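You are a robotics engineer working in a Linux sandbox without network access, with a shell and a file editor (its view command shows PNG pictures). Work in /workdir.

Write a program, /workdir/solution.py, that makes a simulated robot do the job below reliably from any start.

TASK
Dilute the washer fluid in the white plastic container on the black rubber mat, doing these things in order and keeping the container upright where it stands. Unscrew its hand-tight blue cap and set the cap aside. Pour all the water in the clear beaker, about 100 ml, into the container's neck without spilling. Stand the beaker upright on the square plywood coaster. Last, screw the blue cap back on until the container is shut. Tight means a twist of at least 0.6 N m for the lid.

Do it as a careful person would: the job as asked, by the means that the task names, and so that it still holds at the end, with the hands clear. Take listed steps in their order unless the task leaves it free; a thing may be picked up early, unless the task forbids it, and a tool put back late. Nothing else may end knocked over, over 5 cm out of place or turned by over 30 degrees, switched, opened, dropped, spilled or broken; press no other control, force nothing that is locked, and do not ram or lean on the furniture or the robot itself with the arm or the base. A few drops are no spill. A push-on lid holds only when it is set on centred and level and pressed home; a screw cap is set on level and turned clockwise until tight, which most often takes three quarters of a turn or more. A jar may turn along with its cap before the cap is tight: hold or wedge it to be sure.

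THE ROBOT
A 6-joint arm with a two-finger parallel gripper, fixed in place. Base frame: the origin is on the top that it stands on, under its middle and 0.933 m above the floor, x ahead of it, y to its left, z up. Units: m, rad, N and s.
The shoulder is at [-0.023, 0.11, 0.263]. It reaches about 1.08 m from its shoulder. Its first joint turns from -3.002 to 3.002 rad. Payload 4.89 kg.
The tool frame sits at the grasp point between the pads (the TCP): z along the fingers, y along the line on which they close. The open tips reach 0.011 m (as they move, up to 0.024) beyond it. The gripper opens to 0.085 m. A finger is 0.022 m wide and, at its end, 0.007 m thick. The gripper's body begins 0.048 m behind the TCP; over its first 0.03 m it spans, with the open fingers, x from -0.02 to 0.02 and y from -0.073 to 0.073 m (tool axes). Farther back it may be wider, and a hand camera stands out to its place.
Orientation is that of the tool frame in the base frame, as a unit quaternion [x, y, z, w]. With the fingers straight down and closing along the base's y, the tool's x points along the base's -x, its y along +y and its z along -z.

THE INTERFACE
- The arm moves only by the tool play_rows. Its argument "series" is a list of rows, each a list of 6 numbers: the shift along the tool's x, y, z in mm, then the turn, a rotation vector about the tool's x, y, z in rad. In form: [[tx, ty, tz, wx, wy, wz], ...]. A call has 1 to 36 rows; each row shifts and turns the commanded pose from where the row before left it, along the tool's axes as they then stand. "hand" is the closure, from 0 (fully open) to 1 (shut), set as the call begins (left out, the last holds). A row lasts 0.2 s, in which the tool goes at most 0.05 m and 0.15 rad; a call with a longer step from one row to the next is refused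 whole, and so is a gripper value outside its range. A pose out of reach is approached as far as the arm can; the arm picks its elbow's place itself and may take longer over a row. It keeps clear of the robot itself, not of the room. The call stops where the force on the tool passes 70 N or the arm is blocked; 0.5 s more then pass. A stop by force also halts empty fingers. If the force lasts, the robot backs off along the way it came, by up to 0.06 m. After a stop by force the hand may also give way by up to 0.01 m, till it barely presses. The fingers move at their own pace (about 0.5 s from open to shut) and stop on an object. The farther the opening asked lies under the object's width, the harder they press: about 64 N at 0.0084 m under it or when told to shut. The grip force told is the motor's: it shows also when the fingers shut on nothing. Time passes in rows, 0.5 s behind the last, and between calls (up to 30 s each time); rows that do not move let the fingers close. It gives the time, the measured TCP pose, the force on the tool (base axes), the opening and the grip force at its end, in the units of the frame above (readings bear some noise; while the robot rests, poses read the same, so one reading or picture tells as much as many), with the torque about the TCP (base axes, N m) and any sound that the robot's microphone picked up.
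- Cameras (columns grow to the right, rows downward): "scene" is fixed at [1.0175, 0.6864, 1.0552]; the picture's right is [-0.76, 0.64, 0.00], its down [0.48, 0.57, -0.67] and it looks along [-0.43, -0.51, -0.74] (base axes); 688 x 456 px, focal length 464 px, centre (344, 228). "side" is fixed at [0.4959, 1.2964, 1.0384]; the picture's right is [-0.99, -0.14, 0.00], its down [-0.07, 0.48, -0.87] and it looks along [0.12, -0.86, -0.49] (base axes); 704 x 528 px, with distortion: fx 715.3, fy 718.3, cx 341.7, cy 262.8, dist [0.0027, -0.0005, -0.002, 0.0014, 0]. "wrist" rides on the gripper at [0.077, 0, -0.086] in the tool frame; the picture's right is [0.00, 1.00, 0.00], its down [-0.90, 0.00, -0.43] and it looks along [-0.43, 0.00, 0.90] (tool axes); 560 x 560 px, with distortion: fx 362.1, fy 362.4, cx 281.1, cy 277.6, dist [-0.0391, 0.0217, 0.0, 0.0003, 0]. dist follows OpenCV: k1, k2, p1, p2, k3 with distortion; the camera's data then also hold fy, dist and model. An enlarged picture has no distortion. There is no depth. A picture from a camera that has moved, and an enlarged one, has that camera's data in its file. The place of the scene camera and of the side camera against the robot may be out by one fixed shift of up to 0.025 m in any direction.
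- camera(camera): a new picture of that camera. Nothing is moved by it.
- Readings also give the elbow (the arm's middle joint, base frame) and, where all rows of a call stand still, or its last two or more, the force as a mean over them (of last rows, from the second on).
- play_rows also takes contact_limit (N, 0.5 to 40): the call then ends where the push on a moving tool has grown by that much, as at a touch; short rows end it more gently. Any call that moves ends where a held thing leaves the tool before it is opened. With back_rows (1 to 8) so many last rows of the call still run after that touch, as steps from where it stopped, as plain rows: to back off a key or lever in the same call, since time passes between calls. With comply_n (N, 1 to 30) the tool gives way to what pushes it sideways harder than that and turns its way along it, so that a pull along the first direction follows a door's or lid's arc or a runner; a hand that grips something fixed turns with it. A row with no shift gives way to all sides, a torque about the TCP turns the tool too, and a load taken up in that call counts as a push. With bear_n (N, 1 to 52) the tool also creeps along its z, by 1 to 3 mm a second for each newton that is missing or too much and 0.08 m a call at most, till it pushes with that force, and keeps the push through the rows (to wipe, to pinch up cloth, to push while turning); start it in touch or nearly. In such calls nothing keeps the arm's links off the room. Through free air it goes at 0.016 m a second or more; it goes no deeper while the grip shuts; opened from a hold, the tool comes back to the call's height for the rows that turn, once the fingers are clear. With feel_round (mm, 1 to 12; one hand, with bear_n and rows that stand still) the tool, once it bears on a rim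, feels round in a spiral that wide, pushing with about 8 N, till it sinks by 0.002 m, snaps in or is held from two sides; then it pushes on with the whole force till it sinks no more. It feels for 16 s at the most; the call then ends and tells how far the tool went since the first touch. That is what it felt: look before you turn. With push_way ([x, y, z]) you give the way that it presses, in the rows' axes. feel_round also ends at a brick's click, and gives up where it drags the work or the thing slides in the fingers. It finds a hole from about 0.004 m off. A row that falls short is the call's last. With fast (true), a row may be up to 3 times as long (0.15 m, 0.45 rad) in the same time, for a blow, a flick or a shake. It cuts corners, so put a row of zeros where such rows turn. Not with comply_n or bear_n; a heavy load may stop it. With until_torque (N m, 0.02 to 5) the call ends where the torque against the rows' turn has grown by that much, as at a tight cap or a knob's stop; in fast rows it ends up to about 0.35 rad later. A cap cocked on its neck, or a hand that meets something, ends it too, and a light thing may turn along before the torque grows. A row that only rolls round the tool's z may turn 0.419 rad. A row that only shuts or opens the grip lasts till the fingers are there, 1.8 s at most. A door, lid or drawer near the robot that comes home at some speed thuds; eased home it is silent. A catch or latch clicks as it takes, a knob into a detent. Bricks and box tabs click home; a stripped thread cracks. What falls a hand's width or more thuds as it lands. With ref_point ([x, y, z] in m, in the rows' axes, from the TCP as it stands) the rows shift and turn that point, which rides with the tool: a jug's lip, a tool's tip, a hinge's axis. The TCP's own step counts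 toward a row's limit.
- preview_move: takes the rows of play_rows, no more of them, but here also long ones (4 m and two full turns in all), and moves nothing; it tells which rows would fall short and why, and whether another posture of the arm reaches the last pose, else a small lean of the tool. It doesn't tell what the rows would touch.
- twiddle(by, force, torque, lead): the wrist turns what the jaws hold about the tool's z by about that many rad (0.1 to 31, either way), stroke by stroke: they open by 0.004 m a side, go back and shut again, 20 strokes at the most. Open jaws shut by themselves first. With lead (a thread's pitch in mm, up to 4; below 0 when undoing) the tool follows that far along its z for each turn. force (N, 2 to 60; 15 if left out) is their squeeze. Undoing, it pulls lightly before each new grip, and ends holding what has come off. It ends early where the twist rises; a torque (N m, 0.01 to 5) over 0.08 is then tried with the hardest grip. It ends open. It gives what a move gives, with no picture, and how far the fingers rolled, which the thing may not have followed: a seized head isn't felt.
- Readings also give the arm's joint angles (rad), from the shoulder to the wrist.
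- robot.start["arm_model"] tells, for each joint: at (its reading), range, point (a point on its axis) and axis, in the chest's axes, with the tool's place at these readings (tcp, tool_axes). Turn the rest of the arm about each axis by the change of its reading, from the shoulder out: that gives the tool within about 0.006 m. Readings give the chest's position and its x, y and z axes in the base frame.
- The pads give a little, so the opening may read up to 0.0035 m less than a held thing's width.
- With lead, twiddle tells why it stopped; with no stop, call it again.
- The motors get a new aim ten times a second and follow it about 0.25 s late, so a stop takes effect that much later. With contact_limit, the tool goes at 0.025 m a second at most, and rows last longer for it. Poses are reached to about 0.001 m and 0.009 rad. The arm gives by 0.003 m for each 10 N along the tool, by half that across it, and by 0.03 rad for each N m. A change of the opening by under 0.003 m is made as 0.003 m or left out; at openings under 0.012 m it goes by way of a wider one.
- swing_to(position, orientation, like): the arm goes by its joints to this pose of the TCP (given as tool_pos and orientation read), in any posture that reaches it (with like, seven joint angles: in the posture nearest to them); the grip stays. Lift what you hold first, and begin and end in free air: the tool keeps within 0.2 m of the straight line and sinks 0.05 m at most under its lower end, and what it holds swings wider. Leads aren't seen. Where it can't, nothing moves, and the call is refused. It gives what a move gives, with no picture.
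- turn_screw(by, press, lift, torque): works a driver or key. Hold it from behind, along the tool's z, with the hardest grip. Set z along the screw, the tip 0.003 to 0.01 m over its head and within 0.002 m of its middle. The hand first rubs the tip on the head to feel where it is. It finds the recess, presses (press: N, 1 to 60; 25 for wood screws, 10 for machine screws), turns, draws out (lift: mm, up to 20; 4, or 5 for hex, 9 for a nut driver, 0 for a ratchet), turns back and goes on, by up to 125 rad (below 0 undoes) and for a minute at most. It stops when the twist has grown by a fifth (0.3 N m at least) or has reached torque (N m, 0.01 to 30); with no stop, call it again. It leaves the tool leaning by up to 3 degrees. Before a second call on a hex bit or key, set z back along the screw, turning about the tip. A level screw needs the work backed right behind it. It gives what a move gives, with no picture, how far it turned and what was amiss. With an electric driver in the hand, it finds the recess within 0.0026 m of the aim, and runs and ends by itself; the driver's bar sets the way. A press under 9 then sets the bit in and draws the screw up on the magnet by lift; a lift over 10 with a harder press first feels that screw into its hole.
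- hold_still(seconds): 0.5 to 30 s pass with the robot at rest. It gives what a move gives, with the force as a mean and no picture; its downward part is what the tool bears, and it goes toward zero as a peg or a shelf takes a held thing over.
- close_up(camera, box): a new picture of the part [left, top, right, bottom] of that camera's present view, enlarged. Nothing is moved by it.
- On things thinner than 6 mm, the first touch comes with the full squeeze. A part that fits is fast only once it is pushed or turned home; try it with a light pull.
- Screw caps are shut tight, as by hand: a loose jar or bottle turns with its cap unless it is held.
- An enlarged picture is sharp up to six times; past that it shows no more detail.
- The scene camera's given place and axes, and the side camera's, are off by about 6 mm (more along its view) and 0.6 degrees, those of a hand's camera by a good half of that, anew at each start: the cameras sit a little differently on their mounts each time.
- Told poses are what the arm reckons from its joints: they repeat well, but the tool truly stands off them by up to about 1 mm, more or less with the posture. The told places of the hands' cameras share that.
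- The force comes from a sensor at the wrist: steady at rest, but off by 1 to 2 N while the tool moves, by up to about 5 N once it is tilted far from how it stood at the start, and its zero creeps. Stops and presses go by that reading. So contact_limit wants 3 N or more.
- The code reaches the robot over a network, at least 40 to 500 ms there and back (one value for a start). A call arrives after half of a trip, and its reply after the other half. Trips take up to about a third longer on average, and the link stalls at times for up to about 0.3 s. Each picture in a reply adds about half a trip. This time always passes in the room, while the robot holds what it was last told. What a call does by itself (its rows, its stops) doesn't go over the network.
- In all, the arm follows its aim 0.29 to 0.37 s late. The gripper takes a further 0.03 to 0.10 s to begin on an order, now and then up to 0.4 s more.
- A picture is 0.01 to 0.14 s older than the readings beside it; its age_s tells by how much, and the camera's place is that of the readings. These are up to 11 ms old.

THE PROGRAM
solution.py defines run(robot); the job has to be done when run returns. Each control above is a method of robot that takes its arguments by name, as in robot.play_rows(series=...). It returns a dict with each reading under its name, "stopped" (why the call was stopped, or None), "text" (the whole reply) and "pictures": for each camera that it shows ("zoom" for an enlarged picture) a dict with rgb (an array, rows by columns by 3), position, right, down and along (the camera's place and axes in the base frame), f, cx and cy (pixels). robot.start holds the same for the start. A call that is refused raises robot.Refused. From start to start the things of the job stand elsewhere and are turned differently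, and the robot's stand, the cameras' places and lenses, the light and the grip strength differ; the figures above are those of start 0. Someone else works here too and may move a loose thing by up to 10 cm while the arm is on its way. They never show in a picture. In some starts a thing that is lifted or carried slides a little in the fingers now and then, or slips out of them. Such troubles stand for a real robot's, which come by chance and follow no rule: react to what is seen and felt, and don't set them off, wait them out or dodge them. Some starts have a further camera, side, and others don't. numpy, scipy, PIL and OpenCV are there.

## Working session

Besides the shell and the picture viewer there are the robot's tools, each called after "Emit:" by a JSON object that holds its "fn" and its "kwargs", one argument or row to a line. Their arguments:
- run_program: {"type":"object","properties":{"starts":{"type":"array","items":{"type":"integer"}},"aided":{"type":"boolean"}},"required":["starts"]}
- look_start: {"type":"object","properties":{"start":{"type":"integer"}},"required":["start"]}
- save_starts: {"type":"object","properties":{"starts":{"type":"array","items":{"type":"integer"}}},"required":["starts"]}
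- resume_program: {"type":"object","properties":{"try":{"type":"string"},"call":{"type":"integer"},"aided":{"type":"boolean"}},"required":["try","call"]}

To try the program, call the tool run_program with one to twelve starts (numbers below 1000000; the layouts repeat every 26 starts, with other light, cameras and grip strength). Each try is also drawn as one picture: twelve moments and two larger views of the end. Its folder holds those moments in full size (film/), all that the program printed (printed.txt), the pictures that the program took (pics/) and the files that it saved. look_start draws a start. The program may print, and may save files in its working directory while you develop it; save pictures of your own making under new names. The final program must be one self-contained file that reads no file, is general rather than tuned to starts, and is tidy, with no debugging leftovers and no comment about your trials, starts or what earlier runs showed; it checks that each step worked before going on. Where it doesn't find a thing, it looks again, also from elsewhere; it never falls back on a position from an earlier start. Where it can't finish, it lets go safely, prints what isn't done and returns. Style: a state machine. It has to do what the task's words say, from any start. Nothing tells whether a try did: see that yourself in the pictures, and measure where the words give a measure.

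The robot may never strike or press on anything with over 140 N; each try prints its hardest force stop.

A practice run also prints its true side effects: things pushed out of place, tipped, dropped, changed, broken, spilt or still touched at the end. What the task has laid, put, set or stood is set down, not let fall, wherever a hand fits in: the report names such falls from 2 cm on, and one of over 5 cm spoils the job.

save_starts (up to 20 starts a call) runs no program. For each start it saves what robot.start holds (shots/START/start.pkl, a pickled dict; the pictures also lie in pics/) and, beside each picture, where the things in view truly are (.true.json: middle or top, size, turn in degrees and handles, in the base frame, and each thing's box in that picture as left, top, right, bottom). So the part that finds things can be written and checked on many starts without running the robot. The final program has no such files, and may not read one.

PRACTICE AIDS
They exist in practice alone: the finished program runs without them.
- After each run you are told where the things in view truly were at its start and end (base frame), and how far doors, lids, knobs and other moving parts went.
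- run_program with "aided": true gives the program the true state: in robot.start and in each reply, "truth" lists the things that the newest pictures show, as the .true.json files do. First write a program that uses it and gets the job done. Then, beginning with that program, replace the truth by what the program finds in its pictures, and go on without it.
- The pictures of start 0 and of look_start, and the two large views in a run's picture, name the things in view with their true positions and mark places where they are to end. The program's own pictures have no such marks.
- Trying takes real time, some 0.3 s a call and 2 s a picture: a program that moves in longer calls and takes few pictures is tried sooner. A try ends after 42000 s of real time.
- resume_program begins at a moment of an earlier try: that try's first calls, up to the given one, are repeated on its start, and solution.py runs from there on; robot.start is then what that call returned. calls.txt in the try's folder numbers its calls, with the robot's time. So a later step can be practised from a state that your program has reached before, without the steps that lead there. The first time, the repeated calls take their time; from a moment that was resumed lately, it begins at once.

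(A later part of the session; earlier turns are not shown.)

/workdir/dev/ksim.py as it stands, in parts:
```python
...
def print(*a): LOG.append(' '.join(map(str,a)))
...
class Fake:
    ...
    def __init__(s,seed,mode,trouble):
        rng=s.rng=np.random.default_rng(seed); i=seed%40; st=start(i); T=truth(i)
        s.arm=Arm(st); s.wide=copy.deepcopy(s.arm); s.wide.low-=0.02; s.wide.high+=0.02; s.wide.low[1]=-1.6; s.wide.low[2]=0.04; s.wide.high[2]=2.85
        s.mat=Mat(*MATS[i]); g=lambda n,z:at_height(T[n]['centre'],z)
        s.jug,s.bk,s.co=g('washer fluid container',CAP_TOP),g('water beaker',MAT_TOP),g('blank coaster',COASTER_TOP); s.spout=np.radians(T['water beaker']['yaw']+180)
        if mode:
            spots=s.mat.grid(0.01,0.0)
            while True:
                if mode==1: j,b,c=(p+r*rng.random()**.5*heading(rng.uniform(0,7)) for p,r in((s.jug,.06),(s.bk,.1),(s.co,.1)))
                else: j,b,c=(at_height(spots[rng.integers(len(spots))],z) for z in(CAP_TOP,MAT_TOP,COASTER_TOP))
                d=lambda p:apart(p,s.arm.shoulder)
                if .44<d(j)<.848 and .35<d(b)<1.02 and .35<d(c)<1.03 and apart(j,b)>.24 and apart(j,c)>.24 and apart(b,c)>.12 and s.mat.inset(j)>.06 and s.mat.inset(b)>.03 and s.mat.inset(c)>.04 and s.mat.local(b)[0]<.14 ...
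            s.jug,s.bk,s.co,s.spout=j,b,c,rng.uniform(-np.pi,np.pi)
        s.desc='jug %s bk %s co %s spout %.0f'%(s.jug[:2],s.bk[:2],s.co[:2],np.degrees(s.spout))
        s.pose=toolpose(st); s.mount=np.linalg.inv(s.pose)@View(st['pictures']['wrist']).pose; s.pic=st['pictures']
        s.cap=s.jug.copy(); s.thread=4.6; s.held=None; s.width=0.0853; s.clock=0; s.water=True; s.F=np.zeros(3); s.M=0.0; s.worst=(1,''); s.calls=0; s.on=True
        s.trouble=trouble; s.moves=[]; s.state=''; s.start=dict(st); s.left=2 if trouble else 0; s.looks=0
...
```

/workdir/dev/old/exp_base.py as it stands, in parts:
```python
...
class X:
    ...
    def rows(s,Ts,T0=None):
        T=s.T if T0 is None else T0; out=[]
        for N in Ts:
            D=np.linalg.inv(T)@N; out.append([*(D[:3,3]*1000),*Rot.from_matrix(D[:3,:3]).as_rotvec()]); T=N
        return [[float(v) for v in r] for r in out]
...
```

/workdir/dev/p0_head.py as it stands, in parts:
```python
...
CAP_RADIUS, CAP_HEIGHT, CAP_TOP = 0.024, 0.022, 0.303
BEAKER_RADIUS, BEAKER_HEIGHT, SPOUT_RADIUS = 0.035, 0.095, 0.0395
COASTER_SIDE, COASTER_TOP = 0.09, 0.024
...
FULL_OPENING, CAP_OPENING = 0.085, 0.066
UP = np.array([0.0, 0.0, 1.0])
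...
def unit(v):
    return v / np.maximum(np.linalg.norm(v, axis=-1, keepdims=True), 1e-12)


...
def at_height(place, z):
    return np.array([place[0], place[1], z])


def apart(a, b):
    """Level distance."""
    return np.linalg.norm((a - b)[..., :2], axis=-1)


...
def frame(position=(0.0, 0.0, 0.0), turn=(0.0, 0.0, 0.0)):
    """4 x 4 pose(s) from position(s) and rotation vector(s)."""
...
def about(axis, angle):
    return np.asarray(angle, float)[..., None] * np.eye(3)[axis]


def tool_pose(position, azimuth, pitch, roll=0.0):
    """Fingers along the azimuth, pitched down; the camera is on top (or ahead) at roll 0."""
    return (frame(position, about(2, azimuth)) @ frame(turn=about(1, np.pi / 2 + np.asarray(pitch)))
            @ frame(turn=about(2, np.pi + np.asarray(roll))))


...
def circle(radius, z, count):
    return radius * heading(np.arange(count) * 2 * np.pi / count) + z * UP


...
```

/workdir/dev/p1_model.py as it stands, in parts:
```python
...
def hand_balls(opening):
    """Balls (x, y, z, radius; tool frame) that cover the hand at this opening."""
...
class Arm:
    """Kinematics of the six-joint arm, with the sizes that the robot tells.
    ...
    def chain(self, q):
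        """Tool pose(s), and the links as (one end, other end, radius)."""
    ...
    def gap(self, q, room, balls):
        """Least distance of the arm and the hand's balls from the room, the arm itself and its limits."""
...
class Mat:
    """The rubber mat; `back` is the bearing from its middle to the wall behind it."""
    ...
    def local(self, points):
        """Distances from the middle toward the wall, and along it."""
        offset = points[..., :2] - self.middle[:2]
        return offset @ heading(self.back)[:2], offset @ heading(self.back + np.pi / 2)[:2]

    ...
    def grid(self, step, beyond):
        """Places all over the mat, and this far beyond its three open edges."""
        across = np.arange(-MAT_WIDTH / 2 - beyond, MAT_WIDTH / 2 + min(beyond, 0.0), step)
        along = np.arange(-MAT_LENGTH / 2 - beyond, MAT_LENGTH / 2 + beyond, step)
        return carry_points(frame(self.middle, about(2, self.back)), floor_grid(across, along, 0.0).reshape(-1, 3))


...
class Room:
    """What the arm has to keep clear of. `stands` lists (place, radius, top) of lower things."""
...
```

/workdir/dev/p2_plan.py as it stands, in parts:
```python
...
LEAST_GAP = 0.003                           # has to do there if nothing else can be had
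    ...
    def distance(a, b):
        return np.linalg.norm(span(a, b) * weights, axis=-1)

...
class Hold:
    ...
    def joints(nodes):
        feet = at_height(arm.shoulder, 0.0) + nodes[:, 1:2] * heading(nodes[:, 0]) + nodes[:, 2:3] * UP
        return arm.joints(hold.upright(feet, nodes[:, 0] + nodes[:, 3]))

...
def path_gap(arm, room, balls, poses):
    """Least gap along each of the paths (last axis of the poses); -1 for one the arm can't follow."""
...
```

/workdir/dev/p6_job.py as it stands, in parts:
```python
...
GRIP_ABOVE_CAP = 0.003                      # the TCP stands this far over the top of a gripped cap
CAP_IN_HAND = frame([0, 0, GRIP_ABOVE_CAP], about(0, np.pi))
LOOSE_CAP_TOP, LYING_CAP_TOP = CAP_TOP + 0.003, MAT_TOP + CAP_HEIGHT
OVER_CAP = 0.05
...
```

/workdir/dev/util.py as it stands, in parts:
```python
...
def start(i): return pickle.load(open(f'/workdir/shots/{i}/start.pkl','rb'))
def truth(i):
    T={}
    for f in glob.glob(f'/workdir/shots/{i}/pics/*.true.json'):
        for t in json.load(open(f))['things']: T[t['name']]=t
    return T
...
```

View /workdir/runs/028_start146/film.png

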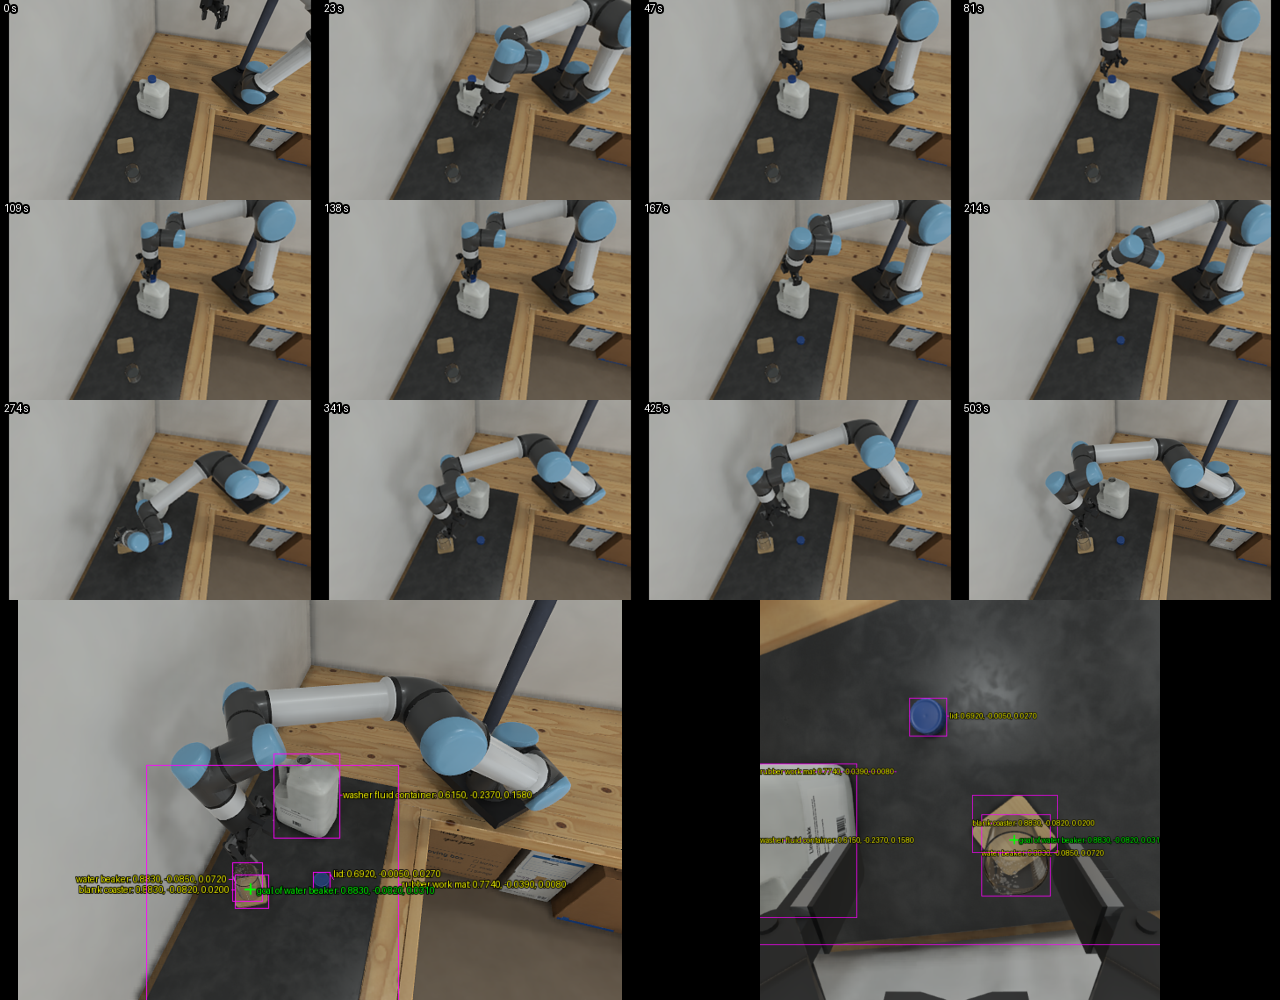

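View /workdir/work/m146.png

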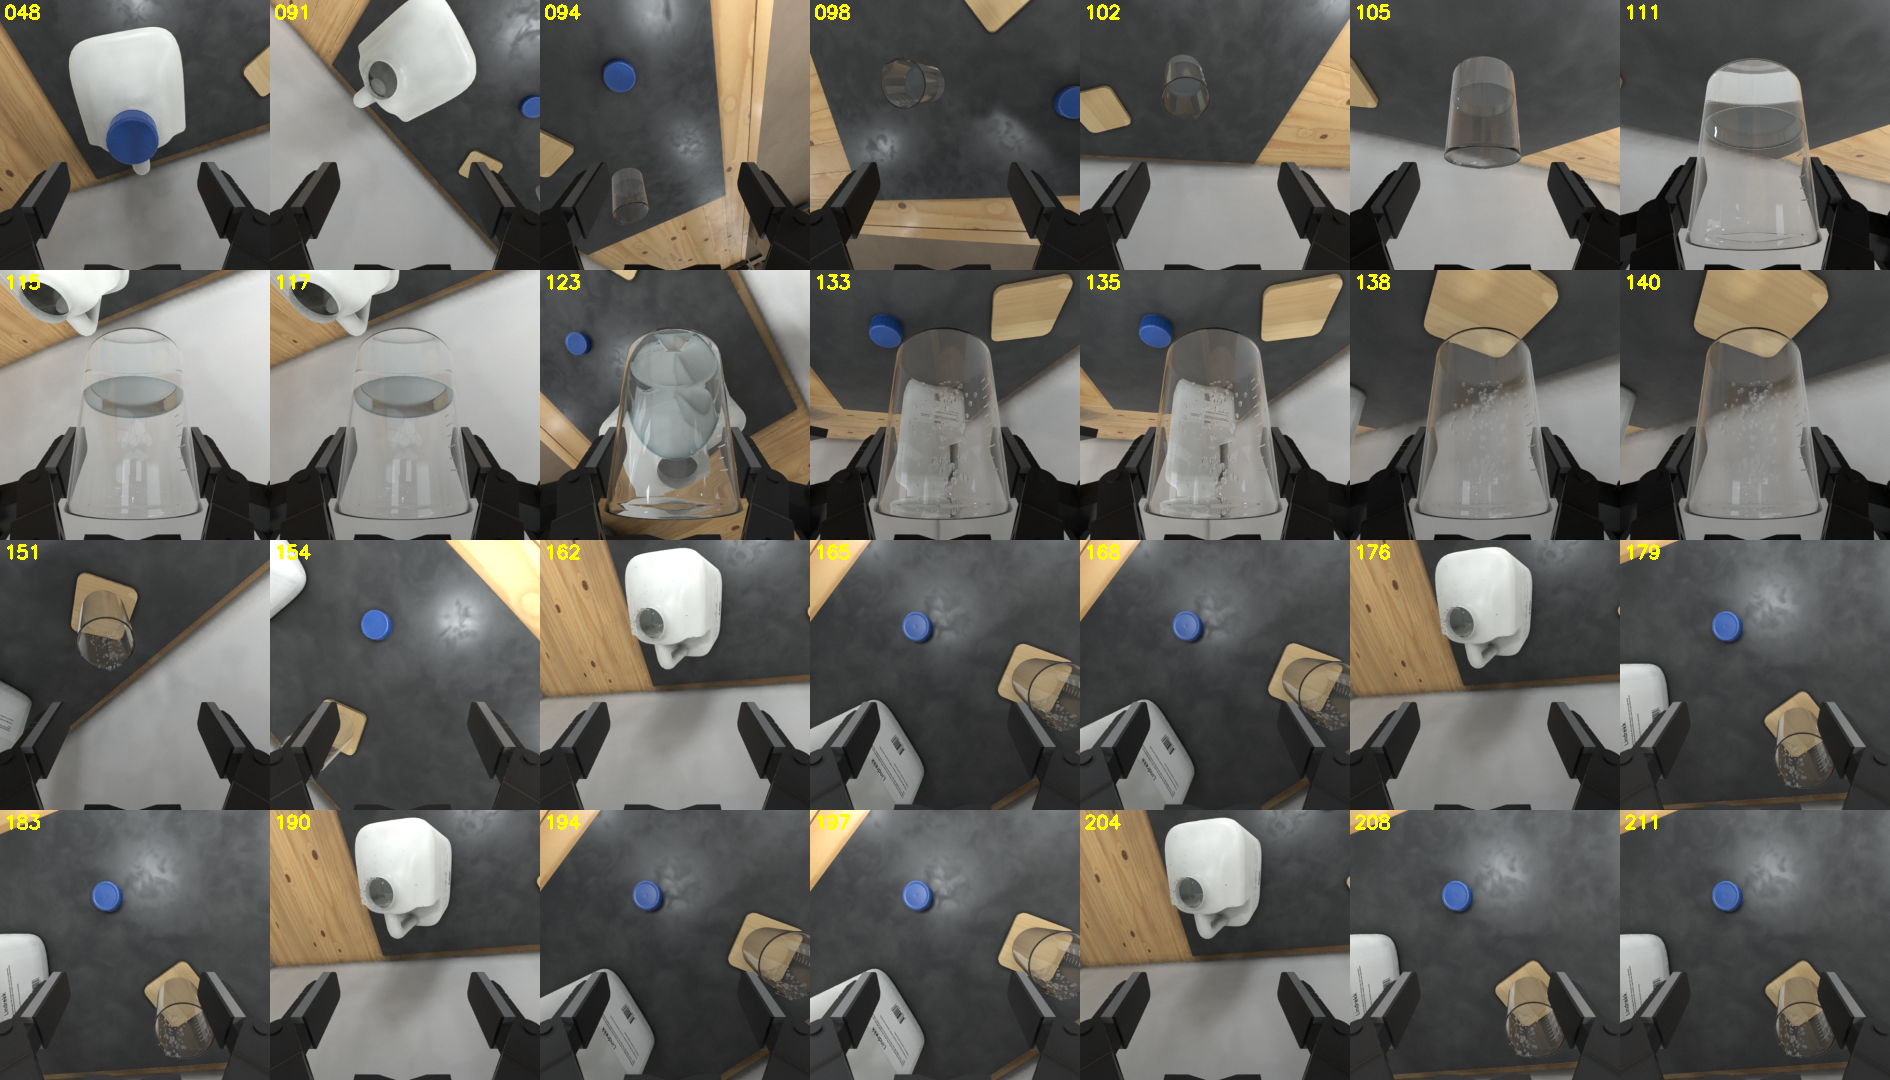

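```bash
cd /workdir/dev; cat load.py util.py | head -60; cat > x7.py <<'E'
from load import *
MATS=pickle.load(open('/workdir/dev/mats.pkl','rb'))
i=16; st=start(i); T=truth(i); arm=Arm(st); mat=Mat(*MATS[i]); jug=at_height(T['washer fluid container']['centre'],CAP_TOP)
print(jug, arm.shoulder, arm.upper,arm.fore,arm.upper_side,arm.fore_side,arm.hand_side,arm.wrist_link,arm.hand_length)
room=Room(mat,jug,((np.array([.883,-.085,.024]),SPOUT_RADIUS,.119),(np.array([.883,-.082,.024]),.064,.024)),-0.005,-1.0)
top=np.array([.692,-.005,LYING_CAP_TOP])
poses=frame(top,about(2,np.radians(np.arange(0,360,30))))@np.linalg.inv(CAP_IN_HAND)
q=arm.joints(poses); print(arm.gap(q,room,hand_balls(FULL_OPENING)))
_,links=arm.chain(q[0])
for a,b,r in links: print(a.round(3),b.round(3),r,(room.distance(np.linspace(a,b,20))-r).min().round(4))
E
python x7.py
```

```text
from util import *
import time
for _f in sorted(glob.glob('/workdir/dev/p[0-9]_*.py')): exec(compile(open(_f).read(),_f,'exec'))
def toolpose(s): return frame(s['tool_pos'],Rotation.from_quat(s['orientation']).as_rotvec())
def startviews(s): return {c:(View(p,toolpose(s),hand_hulls(s['width'])) if c=='wrist' else View(p)) for c,p in s['pictures'].items()}
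import numpy as np,cv2,pickle,json,glob,os
np.set_printoptions(precision=4, suppress=True, linewidth=160)
def loadpic(f):
    d=json.load(open(f.replace('.png','.json'))); d={k:(np.array(v) if isinstance(v,list) else v) for k,v in d.items()}
    d['rgb']=cv2.imread(f)[...,::-1].copy(); return d
def start(i): return pickle.load(open(f'/workdir/shots/{i}/start.pkl','rb'))
def truth(i):
    T={}
    for f in glob.glob(f'/workdir/shots/{i}/pics/*.true.json'):
        for t in json.load(open(f))['things']: T[t['name']]=t
    return T
def proj(p,P):
    d=np.asarray(P,float)-p['position']; z=d@p['along']; x=d@p['right']/z; y=d@p['down']/z
    k=p.get('dist',np.zeros(5)); r=x*x+y*y; s=1+k[0]*r+k[1]*r*r
    return np.stack([p['f']*(x*s+2*k[2]*x*y+k[3]*(r+2*x*x))+p['cx'],p.get('fy',p['f'])*(y*s+k[2]*(r+2*y*y)+2*k[3]*x*y)+p['cy']],-1)
def ortho(p,x0,x1,y0,y1,z,res):
    X,Y=np.meshgrid(np.arange(x0,x1,res),np.arange(y1,y0,-res)); uv=proj(p,np.stack([X,Y,X*0+z],-1)).astype(np.float32)
    return cv2.remap(p['rgb'],uv[...,0],uv[...,1],cv2.INTER_CUBIC)[...,::-1].copy()
[ 0.614 -0.237  0.303] [0.06   0.0001 0.2631] 0.42502262052524276 0.39203126106557173 0.13800455 0.006989570000000001 0.13400817999999998 0.09995521 0.24198139999999999
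[0.0027 0.0027 0.0027 0.0027 0.0027 0.0027 0.0027 0.0027 0.0027 0.0027 0.0027 0.0027]
[0.09  0.135 0.263] [0.356 0.075 0.589] 0.058 0.0651
[0.361 0.094 0.589] [ 0.326 -0.06   0.589] 0.064 0.3557
[ 0.328 -0.053  0.589] [ 0.567 -0.107  0.283] 0.046 0.0093
[ 0.562 -0.128  0.283] [0.594 0.017 0.283] 0.044 0.0027
[0.57  0.022 0.283] [ 0.692 -0.005  0.283] 0.044 0.0975
[ 0.692 -0.005  0.308] [ 0.692 -0.005  0.188] 0.043 0.0998
```

```bash
cd /workdir/dev; grep -H "MOVED" ../runs/*/log.txt | sed 's#../runs/##' | cut -c1-170 | head -50; cat > x8.py <<'E'
from load import *
MATS=pickle.load(open('/workdir/dev/mats.pkl','rb'))
def held(lean):
    tip=0.0206
    tool=tool_pose((GRIP_ABOVE_CAP-tip+0.011*np.sin(lean))*UP,0.0,np.pi/2-lean)@frame([0,0,-tip])
    return np.linalg.inv(tool)
tiles=[];tot=np.zeros(6)
for i in range(26):
    st=start(i); T=truth(i); arm=Arm(st); mat=Mat(*MATS[i]); g=lambda n,z:at_height(T[n]['centre'],z)
    jug,co=g('washer fluid container',CAP_TOP),g('blank coaster',COASTER_TOP)
    room=Room(mat,jug,((co,SPOUT_RADIUS,.119),(co,.064,.024)),-0.005,-1.0)
    spots=mat.grid(0.03,0.0); spots=spots[(apart(spots,jug)>0.11)&(apart(spots,co)>0.07)&(mat.local(spots)[0]<.225)&(apart(spots,arm.shoulder)<0.95)]
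    first=np.full(len(spots),5)
    for k,lean in enumerate(np.radians([0,15,30,45,55])):
        todo=np.flatnonzero(first==5)
        if not len(todo): break
        poses=frame((spots[todo]+CAP_HEIGHT*UP)[:,None],about(2,np.radians(np.arange(0,360,15))))@np.linalg.inv(held(lean))
        ways=frame(about(2,np.array([0.0,OVER_CAP])))@poses[:,:,None]
        ok=path_gap(arm,room,hand_balls(FULL_OPENING),ways).max(axis=1)>=LEAST_GAP
        first[todo[ok]]=k
    tot+=np.bincount(first,minlength=6)
    im=np.full((330,270,3),255,np.uint8); px=lambda p:(int((p[0]+.05)*220),int((.62-p[1])*200))
    for p,k in zip(spots,first): cv2.circle(im,px(p),3,[(190,190,190),(0,200,0),(255,120,0),(0,200,255),(255,0,255),(0,0,255)][k],-1)
    cv2.circle(im,px(jug),22,(0,0,0),1); cv2.circle(im,px(co),9,(0,0,0),1); cv2.circle(im,px(arm.shoulder),12,(0,0,0),-1); cv2.putText(im,str(i),(4,14),0,.5,(0,0,0))
    tiles.append(im)
print(tot/tot.sum())
while len(tiles)%7: tiles.append(tiles[0]*0)
cv2.imwrite('/workdir/work/lean.png',np.vstack([np.hstack(tiles[r:r+7]) for r in range(0,len(tiles),7)]))
E
python x8.py
```

```text
023_start15/log.txt:    MOVED water beaker [0.549, -0.356, 0.034] -> [0.542, -0.357, 0.034] 9.0 8.0
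023_start15/log.txt:    MOVED water beaker [0.542, -0.357, 0.034] -> [0.544, -0.36, 0.033] 8.0 -1.0
023_start15/log.txt:    MOVED water beaker [0.545, -0.36, 0.033] -> [0.544, -0.357, 0.034] -1.0 -1.0
023_start15/log.txt:    MOVED water beaker [0.544, -0.357, 0.034] -> [0.547, -0.361, 0.033] -1.0 -4.0
023_start15/log.txt:    MOVED water beaker [0.547, -0.361, 0.033] -> [0.543, -0.36, 0.034] -4.0 -5.0
023_start15/log.txt:    MOVED water beaker [0.543, -0.36, 0.034] -> [0.536, -0.36, 0.034] -5.0 -5.0
023_start15/log.txt:    MOVED water beaker [0.536, -0.36, 0.034] -> [0.536, -0.364, 0.033] -5.0 -24.0
023_start15/log.txt:    MOVED water beaker [0.537, -0.366, 0.034] -> [0.542, -0.371, 0.033] -26.0 -3.0
023_start15/log.txt:    MOVED water beaker [0.542, -0.371, 0.033] -> [0.541, -0.368, 0.033] -3.0 -3.0
023_start15/log.txt:    MOVED water beaker [0.541, -0.368, 0.033] -> [0.543, -0.371, 0.034] -3.0 -18.0
023_start15/log.txt:    MOVED water beaker [0.543, -0.371, 0.034] -> [0.53, -0.367, 0.034] -18.0 -19.0
023_start15/log.txt:    MOVED water beaker [0.53, -0.367, 0.034] -> [0.531, -0.37, 0.033] -19.0 -5.0
023_start15/log.txt:    MOVED water beaker [0.531, -0.371, 0.033] -> [0.527, -0.367, 0.034] -5.0 -6.0
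023_start15/log.txt:    MOVED water beaker [0.527, -0.367, 0.034] -> [0.53, -0.372, 0.033] -6.0 23.0
023_start9/log.txt:    MOVED lid [0.284, -0.526, 0.308] -> [0.264, -0.578, 0.308] -18.0 -27.0
023_start9/log.txt:    MOVED washer fluid container [0.298, -0.534, 0.181] -> [0.301, -0.577, 0.18] -111.0 -148.0
023_start9/log.txt:    MOVED washer fluid container [0.3, -0.576, 0.18] -> [0.279, -0.588, 0.18] -146.0 -133.0
025_start10/log.txt:    MOVED water beaker [0.354, 0.196, 0.073] -> [0.352, 0.198, 0.072] 24.0 24.0
[0.5999 0.1911 0.0919 0.0467 0.0057 0.0647]
```

View /workdir/work/lean.png

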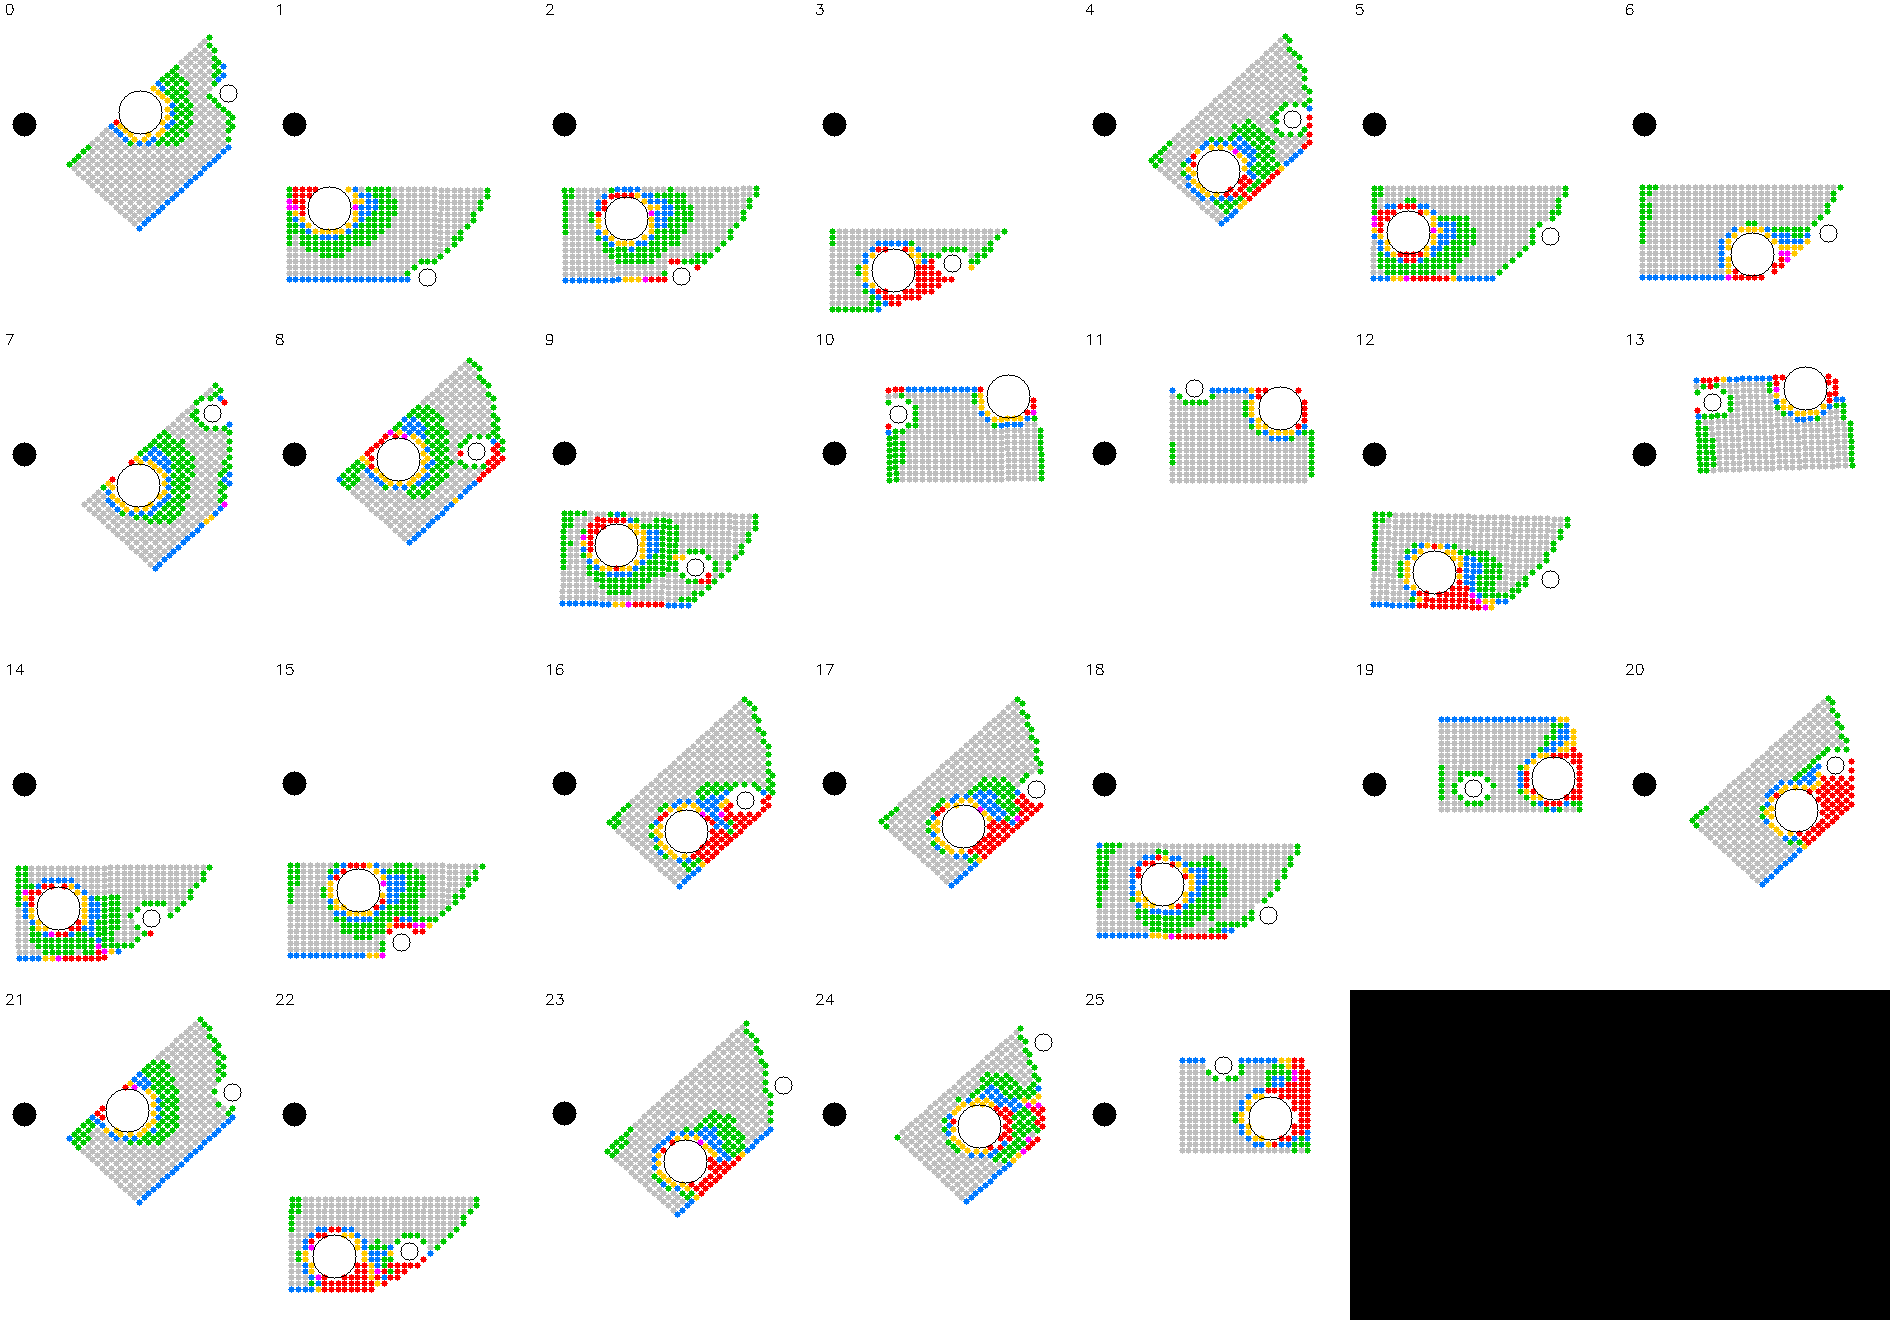

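```bash
cd /workdir/dev; cat > x9.py <<'E'
from load import *
import re
MATS=pickle.load(open('/workdir/dev/mats.pkl','rb'))
mount=None
for d in sorted(glob.glob('/workdir/runs/02[678]_start*'),key=lambda d:int(d.split('start')[1])):
    s=int(d.split('start')[1]); i=s%26; T=truth(i); mat=Mat(*MATS[i]); bk=np.array(T['water beaker']['centre'])
    fs=sorted(glob.glob(d+'/pics/*_wrist.png')); rows=[]
    for f in fs:
        j=json.load(open(f[:-4]+'.json')); c=np.eye(4); c[:3]=np.column_stack([j[k] for k in('right','down','along','position')])
        if f==fs[0]: m=frame([.077,0,-.086]); m[:3,:3]=np.column_stack([[0,1,0],unit(np.array([-.9,0,-.43])),unit(np.array([-.43,0,.9]))])
        t=c@np.linalg.inv(m); rows.append((f[-13:-10],t))
    low=[(n,t) for n,t in rows if t[2,3]<0.16 and t[2,2]>-0.99 and t[2,0]<0]
    print(s,'low side-on pictures, TCP to the beaker\'s start place (mm):',[(n,int(1000*apart(t[:3,3],bk))) for n,t in low][:6])
E
python x9.py
```

```text
40 low side-on pictures, TCP to the beaker's start place (mm): [('104', 51), ('110', 2), ('139', 180), ('141', 180)]
41 low side-on pictures, TCP to the beaker's start place (mm): [('119', 46), ('125', 5), ('162', 301), ('165', 301)]
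42 low side-on pictures, TCP to the beaker's start place (mm): [('108', 52), ('114', 5), ('151', 184), ('153', 184)]
43 low side-on pictures, TCP to the beaker's start place (mm): [('107', 54), ('113', 5), ('140', 307), ('142', 307)]
44 low side-on pictures, TCP to the beaker's start place (mm): [('110', 57), ('116', 9), ('152', 174), ('154', 174)]
45 low side-on pictures, TCP to the beaker's start place (mm): [('106', 54), ('112', 6), ('139', 269), ('141', 269)]
46 low side-on pictures, TCP to the beaker's start place (mm): [('108', 59), ('114', 2), ('140', 151), ('142', 151)]
47 low side-on pictures, TCP to the beaker's start place (mm): [('106', 30), ('112', 6), ('139', 315), ('141', 315)]
48 low side-on pictures, TCP to the beaker's start place (mm): [('105', 25), ('111', 1), ('148', 164), ('150', 164)]
49 low side-on pictures, TCP to the beaker's start place (mm): [('106', 37), ('112', 0), ('139', 357), ('141', 357)]
50 low side-on pictures, TCP to the beaker's start place (mm): [('109', 48), ('115', 3), ('141', 122), ('143', 122)]
51 low side-on pictures, TCP to the beaker's start place (mm): [('106', 64), ('112', 6), ('144', 248), ('146', 248)]
52 low side-on pictures, TCP to the beaker's start place (mm): [('108', 27), ('114', 3), ('142', 129), ('144', 129)]
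53 low side-on pictures, TCP to the beaker's start place (mm): [('105', 52), ('111', 5), ('138', 372), ('140', 372)]
54 low side-on pictures, TCP to the beaker's start place (mm): [('106', 27), ('112', 2), ('140', 326), ('142', 326)]
55 low side-on pictures, TCP to the beaker's start place (mm): [('107', 40), ('113', 6), ('140', 147), ('142', 147)]
56 low side-on pictures, TCP to the beaker's start place (mm): [('109', 43), ('115', 6), ('142', 253), ('144', 253)]
57 low side-on pictures, TCP to the beaker's start place (mm): [('104', 54), ('110', 7), ('147', 246), ('149', 246)]
58 low side-on pictures, TCP to the beaker's start place (mm): [('104', 50), ('110', 3), ('137', 282), ('139', 282)]
59 low side-on pictures, TCP to the beaker's start place (mm): [('105', 51), ('111', 4), ('149', 278), ('151', 278)]
60 low side-on pictures, TCP to the beaker's start place (mm): [('104', 53), ('110', 5), ('137', 300), ('139', 300)]
61 low side-on pictures, TCP to the beaker's start place (mm): [('104', 10), ('110', 2), ('143', 302), ('145', 302)]
62 low side-on pictures, TCP to the beaker's start place (mm): [('108', 64), ('114', 7), ('140', 451), ('149', 451), ('151', 451)]
63 low side-on pictures, TCP to the beaker's start place (mm): [('108', 39), ('114', 5), ('140', 378), ('142', 378)]
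64 low side-on pictures, TCP to the beaker's start place (mm): [('114', 36), ('120', 2), ('148', 211), ('150', 211)]
65 low side-on pictures, TCP to the beaker's start place (mm): [('108', 45), ('114', 4), ('141', 291), ('143', 291)]
76 low side-on pictures, TCP to the beaker's start place (mm): [('106', 49), ('112', 3), ('139', 120), ('141', 120)]
77 low side-on pictures, TCP to the beaker's start place (mm): [('109', 64), ('115', 7), ('142', 253), ('151', 253), ('153', 253)]
118 low side-on pictures, TCP to the beaker's start place (mm): [('104', 50), ('110', 3), ('139', 181), ('141', 181)]
119 low side-on pictures, TCP to the beaker's start place (mm): [('128', 49), ('133', 2), ('161', 294), ('163', 294)]
146 low side-on pictures, TCP to the beaker's start place (mm): [('105', 50), ('111', 3), ('138', 182), ('140', 182)]
173 low side-on pictures, TCP to the beaker's start place (mm): [('105', 52), ('111', 4), ('148', 312), ('150', 312)]
200 low side-on pictures, TCP to the beaker's start place (mm): [('109', 56), ('115', 7), ('141', 174), ('143', 174)]
227 low side-on pictures, TCP to the beaker's start place (mm): [('106', 51), ('112', 4), ('130', 50), ('136', 5), ('163', 268), ('165', 268)]
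254 low side-on pictures, TCP to the beaker's start place (mm): [('106', 61), ('111', 4), ('132', 61), ('137', 5), ('163', 148), ('166', 148)]
281 low side-on pictures, TCP to the beaker's start place (mm): [('106', 29), ('112', 4), ('139', 314), ('141', 314)]
```

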